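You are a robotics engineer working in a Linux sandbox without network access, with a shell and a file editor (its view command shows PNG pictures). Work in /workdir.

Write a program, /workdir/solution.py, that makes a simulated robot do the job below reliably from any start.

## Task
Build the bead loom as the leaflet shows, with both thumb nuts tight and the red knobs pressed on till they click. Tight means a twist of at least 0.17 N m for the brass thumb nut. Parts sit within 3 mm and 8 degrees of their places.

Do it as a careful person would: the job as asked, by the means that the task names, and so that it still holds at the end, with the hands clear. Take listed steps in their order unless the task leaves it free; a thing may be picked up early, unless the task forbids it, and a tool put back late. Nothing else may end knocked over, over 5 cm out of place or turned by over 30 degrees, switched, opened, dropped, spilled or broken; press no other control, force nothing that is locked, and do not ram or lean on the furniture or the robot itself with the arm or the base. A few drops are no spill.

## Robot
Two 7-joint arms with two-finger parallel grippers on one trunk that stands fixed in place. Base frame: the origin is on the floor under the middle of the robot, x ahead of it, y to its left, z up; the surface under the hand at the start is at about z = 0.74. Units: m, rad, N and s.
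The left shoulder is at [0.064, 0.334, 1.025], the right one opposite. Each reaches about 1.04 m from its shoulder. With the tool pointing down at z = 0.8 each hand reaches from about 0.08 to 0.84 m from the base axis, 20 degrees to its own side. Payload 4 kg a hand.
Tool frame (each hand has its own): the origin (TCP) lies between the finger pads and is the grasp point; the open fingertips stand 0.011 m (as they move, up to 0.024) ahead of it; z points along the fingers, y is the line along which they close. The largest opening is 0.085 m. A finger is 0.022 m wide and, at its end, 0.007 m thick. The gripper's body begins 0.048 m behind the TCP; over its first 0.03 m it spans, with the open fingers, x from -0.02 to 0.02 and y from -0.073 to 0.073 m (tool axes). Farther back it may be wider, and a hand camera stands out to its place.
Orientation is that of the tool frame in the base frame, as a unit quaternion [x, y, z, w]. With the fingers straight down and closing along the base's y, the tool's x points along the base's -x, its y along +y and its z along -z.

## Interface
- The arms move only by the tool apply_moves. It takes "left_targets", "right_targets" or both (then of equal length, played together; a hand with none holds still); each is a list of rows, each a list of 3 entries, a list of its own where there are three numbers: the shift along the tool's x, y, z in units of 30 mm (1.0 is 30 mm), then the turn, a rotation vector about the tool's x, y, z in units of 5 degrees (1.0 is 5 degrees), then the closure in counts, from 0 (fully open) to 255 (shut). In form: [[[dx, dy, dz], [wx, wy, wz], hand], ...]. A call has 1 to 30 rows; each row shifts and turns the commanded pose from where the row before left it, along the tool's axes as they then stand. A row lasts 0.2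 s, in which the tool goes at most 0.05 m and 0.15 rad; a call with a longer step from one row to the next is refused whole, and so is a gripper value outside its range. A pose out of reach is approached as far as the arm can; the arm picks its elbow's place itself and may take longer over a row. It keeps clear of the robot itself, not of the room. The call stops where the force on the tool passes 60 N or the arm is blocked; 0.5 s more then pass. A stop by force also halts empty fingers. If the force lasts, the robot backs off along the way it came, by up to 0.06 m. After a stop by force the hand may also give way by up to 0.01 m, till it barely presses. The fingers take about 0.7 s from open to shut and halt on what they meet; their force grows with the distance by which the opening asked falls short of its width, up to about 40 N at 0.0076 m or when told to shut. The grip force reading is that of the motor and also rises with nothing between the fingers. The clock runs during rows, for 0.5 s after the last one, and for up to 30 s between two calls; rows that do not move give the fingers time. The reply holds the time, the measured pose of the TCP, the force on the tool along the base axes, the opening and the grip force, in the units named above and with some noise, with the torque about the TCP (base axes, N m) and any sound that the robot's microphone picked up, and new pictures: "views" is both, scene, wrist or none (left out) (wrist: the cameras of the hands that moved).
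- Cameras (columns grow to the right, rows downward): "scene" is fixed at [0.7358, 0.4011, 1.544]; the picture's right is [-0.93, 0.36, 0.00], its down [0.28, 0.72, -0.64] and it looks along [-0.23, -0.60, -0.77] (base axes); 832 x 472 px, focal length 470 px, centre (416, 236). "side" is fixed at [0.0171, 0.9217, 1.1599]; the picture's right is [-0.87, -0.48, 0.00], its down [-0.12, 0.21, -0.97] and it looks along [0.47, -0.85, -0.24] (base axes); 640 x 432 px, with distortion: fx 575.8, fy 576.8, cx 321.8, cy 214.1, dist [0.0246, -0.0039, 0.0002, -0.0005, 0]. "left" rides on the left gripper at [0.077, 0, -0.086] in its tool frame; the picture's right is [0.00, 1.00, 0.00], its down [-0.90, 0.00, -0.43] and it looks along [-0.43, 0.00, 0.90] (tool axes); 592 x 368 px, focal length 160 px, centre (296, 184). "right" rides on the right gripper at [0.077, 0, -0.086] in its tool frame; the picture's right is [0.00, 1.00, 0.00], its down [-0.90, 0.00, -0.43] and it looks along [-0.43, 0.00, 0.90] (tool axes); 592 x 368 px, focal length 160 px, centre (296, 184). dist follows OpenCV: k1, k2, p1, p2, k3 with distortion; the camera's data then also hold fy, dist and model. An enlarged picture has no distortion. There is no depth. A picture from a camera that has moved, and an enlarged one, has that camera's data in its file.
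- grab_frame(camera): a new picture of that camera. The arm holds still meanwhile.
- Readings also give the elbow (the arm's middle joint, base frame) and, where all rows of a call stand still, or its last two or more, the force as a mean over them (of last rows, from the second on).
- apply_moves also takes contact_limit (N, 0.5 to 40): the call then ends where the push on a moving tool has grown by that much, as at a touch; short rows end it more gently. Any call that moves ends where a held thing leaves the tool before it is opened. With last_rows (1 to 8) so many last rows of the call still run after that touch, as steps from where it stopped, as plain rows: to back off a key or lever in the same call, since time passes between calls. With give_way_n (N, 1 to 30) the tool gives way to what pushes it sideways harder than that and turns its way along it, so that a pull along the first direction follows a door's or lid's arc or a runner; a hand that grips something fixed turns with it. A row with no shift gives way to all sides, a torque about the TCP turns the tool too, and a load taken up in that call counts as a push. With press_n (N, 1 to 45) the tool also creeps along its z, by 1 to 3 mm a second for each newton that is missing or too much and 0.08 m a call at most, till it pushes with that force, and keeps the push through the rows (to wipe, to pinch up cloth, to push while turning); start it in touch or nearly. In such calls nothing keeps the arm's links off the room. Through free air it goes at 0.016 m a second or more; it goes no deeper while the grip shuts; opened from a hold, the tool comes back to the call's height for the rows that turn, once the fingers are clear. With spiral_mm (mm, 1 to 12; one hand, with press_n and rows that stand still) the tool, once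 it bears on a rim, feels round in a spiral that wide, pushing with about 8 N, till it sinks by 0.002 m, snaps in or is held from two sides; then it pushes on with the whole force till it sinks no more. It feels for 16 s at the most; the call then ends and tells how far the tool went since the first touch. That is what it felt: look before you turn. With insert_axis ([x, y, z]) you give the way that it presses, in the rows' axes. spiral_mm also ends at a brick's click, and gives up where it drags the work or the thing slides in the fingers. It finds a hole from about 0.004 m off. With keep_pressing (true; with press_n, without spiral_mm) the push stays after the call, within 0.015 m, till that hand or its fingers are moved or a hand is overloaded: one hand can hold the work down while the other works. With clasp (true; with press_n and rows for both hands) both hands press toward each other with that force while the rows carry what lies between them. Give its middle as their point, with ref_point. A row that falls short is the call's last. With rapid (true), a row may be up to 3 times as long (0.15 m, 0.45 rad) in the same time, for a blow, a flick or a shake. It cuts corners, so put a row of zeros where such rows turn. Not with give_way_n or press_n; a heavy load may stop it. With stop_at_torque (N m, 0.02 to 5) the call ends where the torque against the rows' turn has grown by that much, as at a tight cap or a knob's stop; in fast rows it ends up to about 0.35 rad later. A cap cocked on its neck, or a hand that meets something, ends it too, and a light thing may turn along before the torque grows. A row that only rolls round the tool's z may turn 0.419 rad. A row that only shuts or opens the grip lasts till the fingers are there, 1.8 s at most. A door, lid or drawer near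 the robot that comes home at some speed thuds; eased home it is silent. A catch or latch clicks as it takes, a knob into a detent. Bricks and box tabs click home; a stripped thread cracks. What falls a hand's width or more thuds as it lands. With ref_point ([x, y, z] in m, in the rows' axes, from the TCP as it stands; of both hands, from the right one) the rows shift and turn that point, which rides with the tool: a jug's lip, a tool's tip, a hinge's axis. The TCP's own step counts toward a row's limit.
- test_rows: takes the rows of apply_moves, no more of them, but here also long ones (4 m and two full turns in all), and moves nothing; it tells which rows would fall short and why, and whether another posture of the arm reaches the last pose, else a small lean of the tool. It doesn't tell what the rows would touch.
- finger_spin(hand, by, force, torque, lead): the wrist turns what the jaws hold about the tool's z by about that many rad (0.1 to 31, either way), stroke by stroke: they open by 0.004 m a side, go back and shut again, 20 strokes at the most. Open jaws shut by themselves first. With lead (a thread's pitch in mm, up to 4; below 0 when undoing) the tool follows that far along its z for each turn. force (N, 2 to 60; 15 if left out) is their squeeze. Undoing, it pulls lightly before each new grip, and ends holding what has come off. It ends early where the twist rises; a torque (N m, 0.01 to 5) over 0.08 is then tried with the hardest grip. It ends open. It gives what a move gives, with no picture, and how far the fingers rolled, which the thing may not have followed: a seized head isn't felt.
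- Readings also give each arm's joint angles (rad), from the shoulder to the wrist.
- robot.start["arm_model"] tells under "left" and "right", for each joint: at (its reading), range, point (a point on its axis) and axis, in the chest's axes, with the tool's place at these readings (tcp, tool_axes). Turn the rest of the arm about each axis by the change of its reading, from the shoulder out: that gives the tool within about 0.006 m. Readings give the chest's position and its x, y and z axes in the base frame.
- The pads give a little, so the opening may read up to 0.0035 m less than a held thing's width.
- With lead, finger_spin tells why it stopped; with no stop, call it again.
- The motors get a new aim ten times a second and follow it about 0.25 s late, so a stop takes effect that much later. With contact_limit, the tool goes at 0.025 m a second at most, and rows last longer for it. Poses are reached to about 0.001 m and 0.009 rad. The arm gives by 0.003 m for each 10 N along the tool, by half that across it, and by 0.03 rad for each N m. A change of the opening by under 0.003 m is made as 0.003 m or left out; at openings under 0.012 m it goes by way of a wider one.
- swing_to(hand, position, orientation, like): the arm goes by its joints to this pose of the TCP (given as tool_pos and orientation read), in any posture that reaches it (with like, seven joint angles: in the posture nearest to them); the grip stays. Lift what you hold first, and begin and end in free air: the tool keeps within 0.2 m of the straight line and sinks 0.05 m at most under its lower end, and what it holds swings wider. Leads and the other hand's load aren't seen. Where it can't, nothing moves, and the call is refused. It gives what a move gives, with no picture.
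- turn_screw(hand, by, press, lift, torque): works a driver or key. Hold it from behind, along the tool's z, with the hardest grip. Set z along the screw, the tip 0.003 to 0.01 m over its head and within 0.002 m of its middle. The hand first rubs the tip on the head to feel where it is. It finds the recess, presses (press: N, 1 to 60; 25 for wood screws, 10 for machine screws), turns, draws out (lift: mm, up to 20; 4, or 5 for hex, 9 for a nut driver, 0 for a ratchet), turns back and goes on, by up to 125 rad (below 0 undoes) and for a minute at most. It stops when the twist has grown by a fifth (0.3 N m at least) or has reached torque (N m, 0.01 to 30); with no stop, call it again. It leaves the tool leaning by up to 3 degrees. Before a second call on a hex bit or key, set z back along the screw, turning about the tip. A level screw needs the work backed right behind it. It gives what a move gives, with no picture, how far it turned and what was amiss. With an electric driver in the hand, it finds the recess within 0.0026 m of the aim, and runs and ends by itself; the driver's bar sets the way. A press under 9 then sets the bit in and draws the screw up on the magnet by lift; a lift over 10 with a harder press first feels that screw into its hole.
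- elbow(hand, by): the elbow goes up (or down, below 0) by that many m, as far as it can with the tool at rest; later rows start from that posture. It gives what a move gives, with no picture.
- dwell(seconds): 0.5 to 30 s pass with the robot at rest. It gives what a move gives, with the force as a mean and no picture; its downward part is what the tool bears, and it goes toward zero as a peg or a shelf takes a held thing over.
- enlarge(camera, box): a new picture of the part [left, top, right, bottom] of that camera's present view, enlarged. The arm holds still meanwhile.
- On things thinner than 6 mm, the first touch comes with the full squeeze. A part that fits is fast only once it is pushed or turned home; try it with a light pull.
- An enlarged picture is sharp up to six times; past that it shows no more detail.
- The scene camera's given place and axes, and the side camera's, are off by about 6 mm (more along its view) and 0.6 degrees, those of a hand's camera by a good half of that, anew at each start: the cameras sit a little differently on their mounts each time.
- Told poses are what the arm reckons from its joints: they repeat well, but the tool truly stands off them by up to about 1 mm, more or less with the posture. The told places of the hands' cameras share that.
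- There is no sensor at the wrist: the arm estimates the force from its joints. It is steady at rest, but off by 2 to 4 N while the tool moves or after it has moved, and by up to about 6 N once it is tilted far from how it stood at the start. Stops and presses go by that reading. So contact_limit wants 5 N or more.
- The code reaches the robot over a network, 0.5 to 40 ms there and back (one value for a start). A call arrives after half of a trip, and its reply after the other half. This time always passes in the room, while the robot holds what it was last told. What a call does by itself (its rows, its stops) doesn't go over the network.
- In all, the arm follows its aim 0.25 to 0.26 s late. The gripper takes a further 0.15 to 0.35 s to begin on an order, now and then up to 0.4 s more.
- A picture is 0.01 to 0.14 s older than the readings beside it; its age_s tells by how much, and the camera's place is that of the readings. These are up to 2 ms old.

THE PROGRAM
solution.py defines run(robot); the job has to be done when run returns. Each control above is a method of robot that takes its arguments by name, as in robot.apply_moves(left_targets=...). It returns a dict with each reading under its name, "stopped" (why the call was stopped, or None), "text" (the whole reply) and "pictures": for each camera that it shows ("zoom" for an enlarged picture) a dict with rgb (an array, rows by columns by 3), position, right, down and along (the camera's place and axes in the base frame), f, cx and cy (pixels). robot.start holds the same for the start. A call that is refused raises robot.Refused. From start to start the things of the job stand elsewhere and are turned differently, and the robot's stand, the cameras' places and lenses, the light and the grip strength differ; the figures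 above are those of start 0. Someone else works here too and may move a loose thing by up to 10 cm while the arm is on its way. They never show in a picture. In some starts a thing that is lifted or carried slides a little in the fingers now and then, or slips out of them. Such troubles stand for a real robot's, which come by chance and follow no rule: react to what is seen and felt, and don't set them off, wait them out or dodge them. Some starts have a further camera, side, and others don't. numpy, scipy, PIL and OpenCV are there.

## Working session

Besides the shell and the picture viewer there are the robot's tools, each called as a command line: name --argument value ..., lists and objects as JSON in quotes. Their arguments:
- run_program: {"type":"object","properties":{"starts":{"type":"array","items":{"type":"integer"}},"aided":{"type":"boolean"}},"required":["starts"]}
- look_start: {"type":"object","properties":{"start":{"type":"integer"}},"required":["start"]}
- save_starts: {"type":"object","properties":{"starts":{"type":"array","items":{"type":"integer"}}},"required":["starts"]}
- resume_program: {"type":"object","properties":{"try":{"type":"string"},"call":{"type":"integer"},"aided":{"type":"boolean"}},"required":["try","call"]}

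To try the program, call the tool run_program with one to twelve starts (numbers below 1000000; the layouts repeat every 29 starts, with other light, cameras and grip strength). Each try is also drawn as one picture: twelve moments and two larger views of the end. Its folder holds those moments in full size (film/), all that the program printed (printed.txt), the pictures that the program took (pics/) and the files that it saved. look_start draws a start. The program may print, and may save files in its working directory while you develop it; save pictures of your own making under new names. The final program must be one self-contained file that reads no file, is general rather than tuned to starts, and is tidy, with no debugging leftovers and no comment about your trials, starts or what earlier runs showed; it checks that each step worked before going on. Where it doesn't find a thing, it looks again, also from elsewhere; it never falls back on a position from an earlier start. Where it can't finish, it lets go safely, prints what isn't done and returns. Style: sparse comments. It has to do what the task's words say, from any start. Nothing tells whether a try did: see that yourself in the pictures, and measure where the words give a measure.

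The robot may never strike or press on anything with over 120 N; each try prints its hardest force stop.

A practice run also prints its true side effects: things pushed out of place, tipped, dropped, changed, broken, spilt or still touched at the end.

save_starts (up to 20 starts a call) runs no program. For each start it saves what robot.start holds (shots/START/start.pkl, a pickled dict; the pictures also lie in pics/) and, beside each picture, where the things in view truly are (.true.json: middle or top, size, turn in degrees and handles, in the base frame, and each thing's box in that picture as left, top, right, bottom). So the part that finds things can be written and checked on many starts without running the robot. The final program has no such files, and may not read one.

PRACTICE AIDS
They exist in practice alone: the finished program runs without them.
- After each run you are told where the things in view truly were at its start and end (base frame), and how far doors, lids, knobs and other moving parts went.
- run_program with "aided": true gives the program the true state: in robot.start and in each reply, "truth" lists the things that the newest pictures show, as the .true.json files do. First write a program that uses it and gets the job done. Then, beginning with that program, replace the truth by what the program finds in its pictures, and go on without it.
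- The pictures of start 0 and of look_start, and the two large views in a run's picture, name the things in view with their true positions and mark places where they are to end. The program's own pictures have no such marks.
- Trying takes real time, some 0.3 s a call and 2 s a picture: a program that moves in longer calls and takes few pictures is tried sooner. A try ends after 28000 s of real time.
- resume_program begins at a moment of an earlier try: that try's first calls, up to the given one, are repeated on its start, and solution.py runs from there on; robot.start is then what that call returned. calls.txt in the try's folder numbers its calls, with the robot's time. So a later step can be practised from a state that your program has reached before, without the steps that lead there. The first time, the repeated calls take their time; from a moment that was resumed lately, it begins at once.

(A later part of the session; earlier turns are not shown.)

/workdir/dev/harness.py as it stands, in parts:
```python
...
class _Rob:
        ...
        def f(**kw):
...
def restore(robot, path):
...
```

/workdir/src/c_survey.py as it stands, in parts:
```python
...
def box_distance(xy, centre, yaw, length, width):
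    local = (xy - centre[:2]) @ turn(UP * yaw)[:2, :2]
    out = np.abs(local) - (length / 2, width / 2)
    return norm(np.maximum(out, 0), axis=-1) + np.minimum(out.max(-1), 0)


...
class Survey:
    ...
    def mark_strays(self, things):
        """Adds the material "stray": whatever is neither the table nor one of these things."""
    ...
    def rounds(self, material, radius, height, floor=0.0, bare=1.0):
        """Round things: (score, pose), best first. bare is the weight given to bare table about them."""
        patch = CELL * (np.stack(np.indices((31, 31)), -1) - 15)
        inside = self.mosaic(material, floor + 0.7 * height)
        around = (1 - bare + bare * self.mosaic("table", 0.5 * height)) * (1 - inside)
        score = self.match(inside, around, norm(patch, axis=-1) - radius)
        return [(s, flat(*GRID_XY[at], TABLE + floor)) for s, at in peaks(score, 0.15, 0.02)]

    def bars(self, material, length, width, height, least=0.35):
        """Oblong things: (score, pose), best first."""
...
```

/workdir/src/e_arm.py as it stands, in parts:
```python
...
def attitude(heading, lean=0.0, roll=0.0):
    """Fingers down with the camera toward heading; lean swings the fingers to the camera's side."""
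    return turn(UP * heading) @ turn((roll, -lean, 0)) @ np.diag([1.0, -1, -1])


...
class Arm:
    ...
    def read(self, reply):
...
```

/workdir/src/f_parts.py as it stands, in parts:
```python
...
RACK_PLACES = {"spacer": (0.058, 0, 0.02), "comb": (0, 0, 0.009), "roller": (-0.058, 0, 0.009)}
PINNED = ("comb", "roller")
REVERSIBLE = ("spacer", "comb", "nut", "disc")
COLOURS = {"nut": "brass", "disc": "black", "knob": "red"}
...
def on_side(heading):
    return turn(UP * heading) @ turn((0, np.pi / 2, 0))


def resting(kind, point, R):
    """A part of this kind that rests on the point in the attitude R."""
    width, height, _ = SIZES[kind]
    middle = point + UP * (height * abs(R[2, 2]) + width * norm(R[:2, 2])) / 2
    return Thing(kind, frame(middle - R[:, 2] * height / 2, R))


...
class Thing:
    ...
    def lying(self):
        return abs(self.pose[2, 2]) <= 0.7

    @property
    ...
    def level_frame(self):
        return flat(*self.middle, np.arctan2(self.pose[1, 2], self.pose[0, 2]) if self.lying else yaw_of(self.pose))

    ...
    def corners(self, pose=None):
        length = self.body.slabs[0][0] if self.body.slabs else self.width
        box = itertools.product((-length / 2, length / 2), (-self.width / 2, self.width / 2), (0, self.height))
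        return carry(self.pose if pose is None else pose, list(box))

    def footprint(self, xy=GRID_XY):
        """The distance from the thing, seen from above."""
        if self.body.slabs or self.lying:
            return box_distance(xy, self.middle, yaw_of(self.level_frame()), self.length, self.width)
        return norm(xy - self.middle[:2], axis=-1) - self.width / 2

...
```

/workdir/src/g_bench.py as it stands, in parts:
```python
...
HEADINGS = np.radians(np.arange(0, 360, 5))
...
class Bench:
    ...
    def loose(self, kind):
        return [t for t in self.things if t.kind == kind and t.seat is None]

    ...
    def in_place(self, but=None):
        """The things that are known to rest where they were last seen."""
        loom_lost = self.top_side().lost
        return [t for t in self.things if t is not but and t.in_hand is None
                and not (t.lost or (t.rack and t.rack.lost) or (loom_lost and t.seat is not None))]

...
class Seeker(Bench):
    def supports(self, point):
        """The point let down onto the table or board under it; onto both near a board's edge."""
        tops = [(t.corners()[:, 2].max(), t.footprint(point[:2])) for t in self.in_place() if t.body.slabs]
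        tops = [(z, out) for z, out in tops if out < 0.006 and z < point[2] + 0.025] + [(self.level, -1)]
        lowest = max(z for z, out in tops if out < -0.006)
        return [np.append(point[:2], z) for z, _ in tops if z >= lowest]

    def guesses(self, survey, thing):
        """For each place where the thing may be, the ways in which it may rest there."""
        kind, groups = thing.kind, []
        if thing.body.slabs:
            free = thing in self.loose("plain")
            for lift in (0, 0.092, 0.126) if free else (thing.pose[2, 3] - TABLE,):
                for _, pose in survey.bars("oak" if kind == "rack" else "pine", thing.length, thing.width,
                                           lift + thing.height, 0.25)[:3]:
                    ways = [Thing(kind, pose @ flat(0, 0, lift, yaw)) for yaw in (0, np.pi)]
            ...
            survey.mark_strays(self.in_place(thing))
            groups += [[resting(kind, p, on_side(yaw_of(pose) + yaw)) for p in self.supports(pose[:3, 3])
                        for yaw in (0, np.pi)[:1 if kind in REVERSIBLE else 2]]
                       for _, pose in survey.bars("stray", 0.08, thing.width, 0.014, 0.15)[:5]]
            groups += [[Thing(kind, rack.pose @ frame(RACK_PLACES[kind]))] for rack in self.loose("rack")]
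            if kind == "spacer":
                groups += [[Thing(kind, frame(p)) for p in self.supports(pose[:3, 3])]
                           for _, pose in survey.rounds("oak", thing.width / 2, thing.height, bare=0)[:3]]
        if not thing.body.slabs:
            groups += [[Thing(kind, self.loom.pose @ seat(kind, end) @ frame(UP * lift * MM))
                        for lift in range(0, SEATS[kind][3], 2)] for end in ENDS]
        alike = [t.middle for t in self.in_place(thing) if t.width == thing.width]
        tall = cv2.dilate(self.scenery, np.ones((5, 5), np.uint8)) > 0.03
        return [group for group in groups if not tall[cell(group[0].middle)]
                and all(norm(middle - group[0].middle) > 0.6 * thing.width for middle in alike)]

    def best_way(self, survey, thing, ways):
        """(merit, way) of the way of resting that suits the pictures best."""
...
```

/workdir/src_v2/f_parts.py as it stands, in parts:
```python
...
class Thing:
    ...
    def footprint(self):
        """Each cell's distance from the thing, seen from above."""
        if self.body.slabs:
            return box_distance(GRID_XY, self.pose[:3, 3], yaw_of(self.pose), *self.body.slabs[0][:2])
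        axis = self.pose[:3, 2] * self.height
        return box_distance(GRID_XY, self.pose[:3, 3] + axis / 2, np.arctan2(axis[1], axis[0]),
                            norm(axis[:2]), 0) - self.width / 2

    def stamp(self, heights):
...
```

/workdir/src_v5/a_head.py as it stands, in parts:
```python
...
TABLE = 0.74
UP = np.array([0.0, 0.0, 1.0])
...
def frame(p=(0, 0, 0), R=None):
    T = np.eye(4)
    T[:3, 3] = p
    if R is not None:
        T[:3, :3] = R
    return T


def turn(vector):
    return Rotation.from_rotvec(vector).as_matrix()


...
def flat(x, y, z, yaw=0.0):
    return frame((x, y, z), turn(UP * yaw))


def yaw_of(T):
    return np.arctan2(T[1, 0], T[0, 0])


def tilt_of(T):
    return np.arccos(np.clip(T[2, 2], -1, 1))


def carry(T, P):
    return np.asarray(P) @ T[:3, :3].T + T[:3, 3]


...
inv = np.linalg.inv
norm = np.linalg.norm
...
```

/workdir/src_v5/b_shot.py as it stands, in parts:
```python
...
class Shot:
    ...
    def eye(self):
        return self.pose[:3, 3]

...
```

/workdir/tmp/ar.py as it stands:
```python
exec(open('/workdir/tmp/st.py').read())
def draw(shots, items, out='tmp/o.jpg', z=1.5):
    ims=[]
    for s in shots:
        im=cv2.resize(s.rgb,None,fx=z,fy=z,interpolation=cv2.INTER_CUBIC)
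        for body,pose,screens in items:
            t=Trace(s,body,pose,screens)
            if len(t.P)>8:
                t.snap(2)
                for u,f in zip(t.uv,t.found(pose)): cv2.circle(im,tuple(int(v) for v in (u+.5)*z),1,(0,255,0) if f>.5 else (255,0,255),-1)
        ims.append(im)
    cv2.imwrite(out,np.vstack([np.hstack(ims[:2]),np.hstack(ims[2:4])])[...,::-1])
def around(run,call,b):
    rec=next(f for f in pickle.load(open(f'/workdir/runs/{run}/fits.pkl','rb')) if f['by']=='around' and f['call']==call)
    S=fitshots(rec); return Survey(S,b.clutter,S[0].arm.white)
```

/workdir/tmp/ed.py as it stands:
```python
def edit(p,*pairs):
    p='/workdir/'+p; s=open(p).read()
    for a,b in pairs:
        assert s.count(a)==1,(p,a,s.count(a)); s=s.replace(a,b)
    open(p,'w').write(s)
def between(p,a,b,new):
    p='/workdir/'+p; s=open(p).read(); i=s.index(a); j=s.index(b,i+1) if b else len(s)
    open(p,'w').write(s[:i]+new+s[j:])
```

```bash
cd /workdir && cat > tmp/e1.py <<'E'
exec(open('/workdir/tmp/ed.py').read())
edit('src/f_parts.py',
('''        return abs(self.pose[2, 2]) <= 0.7
''','''        return abs(self.pose[2, 2]) <= 0.7 and not self.body.slabs
'''),
('''        if self.body.slabs or self.lying:
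            return box_distance(xy, self.middle, yaw_of(self.level_frame()), self.length, self.width)
''','''        if self.body.slabs:
            across = np.ptp(carry(inv(self.level_frame()), self.corners())[:, 1])
            return box_distance(xy, self.middle, yaw_of(self.pose), self.length, across)
        if self.lying:
            return box_distance(xy, self.middle, yaw_of(self.level_frame()), self.length, self.width)
'''))
between('src/g_bench.py','    def guesses(','        if not thing.body.slabs:\n            groups +=','''    def board_guesses(self, survey, thing):
        kind, free = thing.kind, thing in self.loose("plain")
        for lift in (0, 0.092, 0.126) if free else (thing.pose[2, 3] - TABLE,):
            for _, pose in survey.bars("oak" if kind == "rack" else "pine", thing.length, thing.width,
                                       lift + thing.height, 0.2)[:3]:
                ways = [Thing(kind, pose @ flat(0, 0, lift, yaw)) for yaw in (0, np.pi)]
                yield ways if free else [max(ways, key=lambda way: way.pose[:, 0] @ thing.pose[:, 0])]
        if free:
            survey.mark_strays(self.in_place(thing))
            on_edge = frame((0, thing.height / 2, thing.width / 2), turn((np.pi / 2, 0, 0)))
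            for _, pose in survey.bars("stray", thing.length, 0.02, 0.04, 0.2)[:2]:
                yield [Thing(kind, pose @ flat(0, 0, 0, side) @ on_edge @ flat(0, 0, 0, yaw))
                       for side, yaw in itertools.product((0, np.pi), repeat=2)]

    def round_guesses(self, survey, thing):
        ways = [np.eye(3), turn((np.pi, 0, 0))] + [on_side(heading) for heading in np.arange(0, np.pi, 0.26)]
        for floor in (0, 0.104):
            for _, pose in survey.rounds(COLOURS[thing.kind], thing.width / 2, thing.height, floor, 0.4):
                for p in self.supports(pose[:3, 3]):
                    if p[2] > TABLE + floor - 0.01:
                        yield [resting(thing.kind, p, R) for R in ways]

    def post_guesses(self, survey, thing):
        kind = thing.kind
        survey.mark_strays(self.in_place(thing))
        for _, pose in survey.bars("stray", 0.08, thing.width, 0.014, 0.15)[:5]:
            yield [resting(kind, p, on_side(yaw_of(pose) + yaw)) for p in self.supports(pose[:3, 3])
                   for yaw in (0, np.pi)[:1 if kind in REVERSIBLE else 2]]
        slants = [frame()] + [frame(UP * 0.006, turn(0.45 * attitude(heading)[:, 0])) for heading in HEADINGS[::9]]
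        for rack in self.loose("rack"):
            yield [Thing(kind, rack.pose @ frame(RACK_PLACES[kind]) @ slant) for slant in slants]
        if kind not in PINNED:
            for _, pose in survey.rounds("oak", thing.width / 2, thing.height, bare=0)[:3]:
                yield [Thing(kind, frame(p)) for p in self.supports(pose[:3, 3])]

    def guesses(self, survey, thing):
        """For each place where the thing may be, the ways in which it may rest there."""
        kind = thing.kind
        guess = self.board_guesses if thing.body.slabs else self.round_guesses if kind in COLOURS else self.post_guesses
        groups = list(guess(survey, thing))
''')
E
python3 tmp/e1.py; cat > tmp/q.py <<'E'
exec(open('tmp/ar.py').read())
def show(run,state,call,centre):
    b=restore(None,f'runs/{run}/state_{state:04d}_find.pkl'); th=next(t for t in b.things if t.lost); th.rack=None; sv=around(run,call,b); t0=time.time()
    L=sorted([b.best_way(sv,th,w) for w in b.guesses(sv,th)],key=lambda f:-f[0])
    print(run,th.kind,' | '.join('%.2f d%.0f t%.0f'%(m,norm(f.middle*1000-centre),np.degrees(tilt_of(f.pose))) for m,f in L[:4]),round(time.time()-t0),'s',flush=True)
for c in (152,160): show('043_start60',144,c,(555,-451,801))
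for c in (122,130): show('039_start6',114,c,(729,-37,806))
show('039_start1',143,151,(598,-389,801))
for c in (472,480): show('043_start65',464,c,(435,-233,769))
E
python3 tmp/q.py
```

```text
043_start60 comb 0.68 d1 t28 | 0.25 d66 t90 | 0.22 d47 t90 | 0.21 d57 t90 62 s
043_start60 comb 0.67 d1 t28 | 0.24 d61 t90 | 0.23 d56 t90 | 0.23 d64 t90 53 s
039_start6 spacer 0.74 d1 t35 | 0.21 d26 t0 | 0.03 d274 t90 | 0.03 d260 t0 16 s
039_start6 spacer 0.74 d0 t35 | 0.21 d26 t0 | 0.04 d120 t0 | 0.04 d125 t0 19 s
039_start1 comb 0.71 d1 t27 | 0.17 d163 t90 | 0.16 d147 t0 | 0.15 d170 t90 41 s
043_start65 plain 0.52 d2 t77 | 0.22 d77 t0 | 0.20 d92 t0 | 0.16 d97 t0 126 s
043_start65 plain 0.53 d2 t77 | 0.25 d76 t0 | 0.20 d90 t0 | 0.14 d108 t0 106 s
```

```bash
cd /workdir && wc -l src/* && cat mk.sh
```

```text
  103 src/a_head.py
   66 src/b_shot.py
  203 src/c_survey.py
  220 src/d_fit.py
  239 src/e_arm.py
  156 src/f_parts.py
  393 src/g_bench.py
  276 src/h_hands.py
  342 src/i_build.py
 1998 total
#!/bin/bash
cd /workdir
cat src/[a-y]_*.py > solution.py
if [ "$1" != final ]; then cat dev/harness.py $1 >> solution.py; fi
python3 -m py_compile solution.py
```

```bash
cd /workdir && cat src/h_hands.py
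```

```text
# ---------------------------------------------------------------- picking up and putting down

Grasp = collections.namedtuple("Grasp", "cost heading lean along play room")
# Taken with such a lean, a part can be tipped a quarter turn without the hand meeting the table.
RIGHTING = (0.85, 0.95)


def grasp_pose(thing, heading, lean=0.0, along=0.0):
    if thing.body.slabs or thing.lying:
        heading += wrap(2 * (yaw_of(thing.level_frame()) - heading)) / 2
    R, tip = attitude(heading, lean), fingertip(thing.width)
    if thing.lying:
        low = carry(thing.pose, UP * max(thing.grip + along, 0.011)) - UP * min(thing.width / 2 - 1.5 * MM, 0.009)
    elif thing.kind in RACK_PLACES:
        return frame(carry(thing.pose, UP * (thing.grip + 0.012)) - R[:, 2] * (tip - 0.012), R)
    else:
        low = thing.middle + along * thing.pose[:3, 0] + UP * (thing.grip - thing.height / 2)
    offset = R @ (-np.clip(0.015 * lean, -0.009, 0.009), 0, tip)
    lowest = min((R @ (x, 0, tip))[2] for x in (-0.011, 0.011))
    return frame((*(low - offset)[:2], low[2] - lowest), R)


def squared(held):
    """A part's pose in the tool frame, once the pads have centred it."""
    return frame(held[:3, 3] * (1, 0, 1), swung(held[:3, :3], held[:3, 2] * (1, 0, 1)))


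def held_by(grasp, thing):
    return squared(inv(grasp_pose(thing, *grasp[1:4])) @ thing.pose)


class Hands(Seeker):
    def grasps(self, arm, thing, leans, relief):
        """The grasps that are in reach and have room. The more room and the less lean, the lower the cost."""
        headings = HEADINGS
        if thing.body.slabs or thing.lying:
            headings = yaw_of(thing.level_frame()) + np.array([np.pi] if leans is RIGHTING else [np.pi, 0])
        alongs = span(0.03, 0.015) if thing.body.slabs else (0,)
        if thing.lying and thing.kind in RACK_PLACES:
            alongs = np.arange(0 if leans is RIGHTING else -0.045, 0.02, 0.005)
        hands = {play: hand_points(thing.width + play) for play in (0.014, 0.007)[:1 + arm.calibrated]}
        for heading, lean, along in itertools.product(headings, leans, alongs):
            T = grasp_pose(thing, heading, lean, along)
            if arm.reaches(T) and arm.reaches(shifted(T, UP * 0.025)):
                strain = 5 * abs(lean) + 80 * abs(along) + 0.15 * arm.twist(T) ** 2 + 20 * abs(T[:, 1] @ thing.pose[:, 2])
                for play, points in hands.items():
                    room = relief.room(carry(T, points))
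                    if room:
                        yield Grasp(0.02 / room + 0.02 / play + strain, heading, lean, along, play, room)

    def ways_on(self, kind, place, held):
        """(yaw, hand pose) of the ways in which the right hand can put a part, so held, on that place of the loom."""
        arm, above = self.right, SEATS[kind][1] * MM + 0.01 - place[2, 3]
        for yaw in (0,) if kind == "plain" else HEADINGS:
            T = self.loom.pose @ place @ flat(0, 0, 0, yaw) @ inv(held)
            if arm.reaches(T) and arm.reaches(shifted(T, UP * above)):
                yield yaw, T

    def useful_grasp(self, thing, relief):
        """The right hand's best grasp for taking the thing to the loom or for standing it up, or None."""
        kind, post = thing.kind, thing.kind in RACK_PLACES
        leans = span(0.75 if post else 0.125 if thing.body.slabs else 0.375, 0.125) if thing.upright else RIGHTING
        places = [seat(*step) for step in STEPS if step[0] == kind and not self.seated(*step)]
        for grasp in sorted(self.grasps(self.right, thing, leans, relief)):
            if not (thing.upright or post) or any(self.ways_on(kind, places[0], held_by(grasp, thing))):
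                return grasp
        return None

    def handiest(self, kind):
        """(useful grasp or None, thing) for the loose part of this kind that is easiest to take."""
        options = []
        for thing in self.loose(kind):
            relief = self.relief(thing.underside, thing)
            for way in (thing, thing.reversed()) if thing.lying and kind in REVERSIBLE else (thing,):
                options.append((self.useful_grasp(way, relief), thing, way.pose))
        grasp, thing, pose = min(options, key=lambda o: o[0].cost if o[0] else np.inf)
        thing.pose = pose
        return grasp, thing

    def any_grasps(self, thing):
        """(arm, grasp) for both hands. The map draws the scenery a little too wide, so at need it is trimmed."""
        for trim in range(3):
            relief = self.relief(thing.underside, thing, trim)
            options = [(arm, grasp) for arm in (self.right, self.left)
                       for grasp in self.grasps(arm, thing, np.arange(-0.7, 0.95, 0.1), relief)]
            if options:
                break
        return options

    def pick(self, arm, thing, grasp):
        def pose(above=0.0):
            return shifted(grasp_pose(thing, *grasp[1:4]), UP * above)

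        clear = thing.height - thing.grip + 0.012 if thing.upright else 0.04
        self.travel(arm, pose(max(clear + 0.02, OVER_ALL + 0.02 - pose()[2, 3])))
        if arm.calibrated:
            arm.jaws(OPEN)
            self.inspect(thing.rack or thing, 10)
        arm.jaws(thing.width + grasp.play)
        if arm.go(pose(clear), 0.02, rest=2, **({"contact_limit": 12} if grasp.room < 0.01 else {})):
            if arm.calibrated:
                self.inspect(thing, 3)
            arm.follow(arm.line(pose(clear + 0.005), pose(), 0.004), contact_limit=10)
        short = arm.at[2] - pose()[2, 3] + 1.5 * MM if arm.stopped else 0
        if short > 4 * MM:
            raise Lost(thing)
        arm.settle(pose(short), np.zeros((1, 3)), 0.6 * MM)
        arm.jaws(0)
        if abs(arm.width - thing.width) > 0.004:
            arm.jaws(max(arm.width, thing.width) + grasp.play)
            raise Lost(thing)
        arm.load, thing.in_hand, thing.rack = thing, squared(inv(arm.pose) @ thing.pose), None
        arm.lift(0.025, 0.005)

    def let_go(self, arm):
        thing = arm.load
        arm.load = thing.in_hand = None
        arm.unload()
        arm.jaws(thing.width + 0.01)
        arm.lift(max(thing.height - thing.grip + 0.02, 0.05), 0.012)

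    def set_down(self, arm, pose):
        """Lowers the held thing till it, or a fingertip, touches down, and lets go."""
        thing = arm.load
        T = pose @ inv(thing.in_hand)
        self.travel(arm, shifted(T, UP * 0.025))
        sunk = self.level + MM - carry(T, hand_blocks(thing.width)[0])[:, 2].min()
        if not arm.go(shifted(T, UP * max(0, sunk)), 0.002, contact_limit=10):
            arm.lift(MM)
        thing.pose = pose
        self.let_go(arm)

    def free_spots(self, thing):
        """Places on the bare table in easy reach of the right hand, the roomy and near ones first."""
        room = ndimage.distance_transform_edt(self.heights(thing) == 0) * CELL
        away = norm(GRID_XY - self.right.shoulder[:2], axis=-1)
        cost = norm(GRID_XY - thing.middle[:2], axis=-1) - 8 * np.minimum(room, thing.length / 2 + 0.04)
        free = (self.bare & (room > thing.width / 2 + 0.012) & (away > 0.33) & (away < self.right.reach - 0.04))[::8, ::8]
        return GRID_XY[::8, ::8][free][np.argsort(cost[::8, ::8][free])]

    def landings(self, arm, thing, grasp, tip):
        """(cost, pose) of ways to put the thing down, tipped by that angle, so that the right hand can use it."""
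        held, relief = held_by(grasp, thing), self.relief(TABLE, thing)
        points = np.concatenate([hand_points(thing.width + 0.014), filled(thing.corners(held), 0.008)])
        for spot in self.free_spots(thing):
            for swing in sorted(span(2.1, 0.35), key=abs):
                R = attitude(arm.bearing(spot) + swing, grasp.lean + tip) @ held[:3, :3]
                level = R[:, 2] * ((0, 0, 1) if abs(R[2, 2]) > 0.7 else (1, 1, 0))
                there = resting(thing.kind, np.append(spot, self.level), swung(R, level))
                T = there.pose @ inv(held)
                if arm.reaches(T) and arm.reaches(shifted(T, UP * 0.025)) and relief.room(carry(T, points)) >= 0.01:
                    onward = self.useful_grasp(there, relief)
                    if onward:
                        yield onward.cost + 0.02 / relief.room(carry(T, points)), there.pose
                        break

    def ferry(self, thing, options, tip=0.0):
        """Moves an awkwardly placed part with one of these (arm, grasp)."""
        for arm, grasp in sorted(options, key=lambda o: o[1].cost + 1.5 * (o[0] is self.left))[:40:4]:
            places = list(itertools.islice(self.landings(arm, thing, grasp, tip), 6))
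            if places:
                break
        else:
            return False
        if not arm.calibrated:
            before = thing.middle
            self.find(thing)
            if norm(thing.middle - before) > 0.015:
                return True
        self.pick(arm, thing, grasp)
        self.set_down(arm, min(places, key=lambda place: round(place[0], 1))[1])
        if not thing.upright:
            self.find(thing)
        return True

    def fingertips_on(self, point, leans=(0,)):
        """The pose with the most room in which the shut right fingers touch the point from above."""
        arm, points = self.right, hand_points(0)
        relief, options = self.relief(point[2]), []
        for heading, lean in itertools.product(HEADINGS, leans):
            T = frame(point, attitude(heading, lean)) @ frame((0.011 * np.sign(lean), 0, -fingertip(0)))
            room = relief.room(carry(T, points))
            if room and arm.reaches(T):
                options.append((0.02 / room + 5 * abs(lean) + 0.15 * arm.twist(T) ** 2, T))
        if not options:
            raise Trouble("the fingertips have no room")
        return min(options, key=lambda o: o[0])[1]

    def drag_way(self, thing):
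        """The shortest free way to where a board or a lying post can be taken, or None. A post goes lengthwise."""
        def handy(stage):
            if thing.lying:
                return not self.clutter[cell(stage.middle)] and any(self.grasps(arm, stage, span(0.6, 0.2), relief))
            return self.useful_grasp(stage, relief)

        arm, relief = self.right, self.relief(thing.underside, thing)
        taken = self.heights(thing) > max(0, thing.underside - TABLE) + 0.003
        headings, margin = arm.bearing(thing.middle) + np.array([0, 0.5, -0.5, 1, -1, 1.57, -1.57, 3.14]), 0.002
        if thing.lying:
            headings, margin = yaw_of(thing.level_frame()) + np.array([0, np.pi]), -0.005
        for length, heading in itertools.product(np.arange(0.025, 0.16, 0.015), headings):
            way = -length * attitude(heading)[:, 0]
            stages = [Thing(thing.kind, shifted(thing.pose, t * way)) for t in (0.35, 0.7, 1)]
            if not any(taken[stage.footprint() < margin].any() for stage in stages) and all(map(handy, stages[1:])):
                return way
        return None

    def drag(self, thing):
        """Slides a part over the table under the fingertips."""
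        arm, way = self.right, self.drag_way(thing)
        if way is None:
            return False
        top = thing.middle + UP * min(thing.width, thing.height) / 2
        T = self.fingertips_on(top, (0,) if thing.lying else np.arange(0, 0.7, 0.1))
        self.travel(arm, shifted(T, UP * 0.14))
        self.inspect(thing, 10)
        arm.jaws(0)
        if not (arm.go(shifted(T, UP * 0.006), 0.02, contact_limit=12) and arm.press(10, 0.012)):
            raise Lost(thing)
        arm.go(shifted(arm.aim, way), 0.004)
        arm.lift(0.04, 0.006)
        self.note(thing, shifted(thing.pose, way))
        self.find(thing)
        return True

    def holds(self, spot):
        """(cost, end, pose) of the left hand's grips on an axle that leave the right hand room at the spot."""
        arm, points = self.left, hand_points(0.008)
        leftward = np.cross(UP, attitude(self.right.bearing(spot))[:, 0])
        for end in ENDS:
            axle = Thing("axle", self.loom.pose @ seat("disc", end))
            for grasp in self.grasps(arm, axle, span(1.05, 0.15), self.relief(TABLE, self.seated("roller", end))):
                T = grasp_pose(axle, *grasp[1:4])
                P = carry(T, points) - spot
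                apart, aside = norm(P[P[:, 2] > 0.06, :2], axis=1).min(), (arm.shoulder + arm.to_wrist(T) - spot) @ leftward
                if apart > 0.085 and aside > 0.14 and arm.reaches(shifted(T, UP * 0.15)):
                    strain = (arm.wrist(T) - (0, 0.9, 0)) ** 2 @ (0.7, 4, 0.5)
                    yield strain - 150 * min(apart, 0.12) - 30 * min(aside, 0.25), end, T

    def hold_loom(self, spot):
        arm = self.left
        _, end, T = min(self.holds(spot), key=lambda hold: hold[0], default=(0, 0, None))
        if not end:
            raise Trouble("the left hand cannot reach the loom")
        arm.closure = 150
        self.travel(arm, shifted(T, UP * 0.05))
        if not arm.go(T, 0.004, contact_limit=12):
            raise Lost(self.top_side())
        arm.jaws(0)
        if abs(arm.width - SIZES["axle"][0]) > 0.004:
            raise Lost(self.top_side())
        self.held_end = end

    def release_loom(self):
        self.park(self.right)
        self.busy, self.held_end = self.left, 0
        self.left.jaws(0.03)
        self.left.lift(0.05, 0.012)

    def fetch(self, kind):
        """Takes a loose part of this kind into the right hand."""
        for _ in range(6):
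            grasp, thing = self.handiest(kind)
            if grasp and (thing.upright or kind in RACK_PLACES):
                return self.pick(self.right, thing, grasp)
            if grasp and self.ferry(thing, [(self.right, grasp)], -np.pi / 2):
                continue
            if thing.body.slabs and self.drag(thing):
                continue
            if (thing.lying or kind not in PINNED) and self.ferry(thing, self.any_grasps(thing)):
                continue
            if not (thing.lying and kind in RACK_PLACES and self.drag(thing)):
                break
        raise Lost(thing, "cannot be picked up")
```

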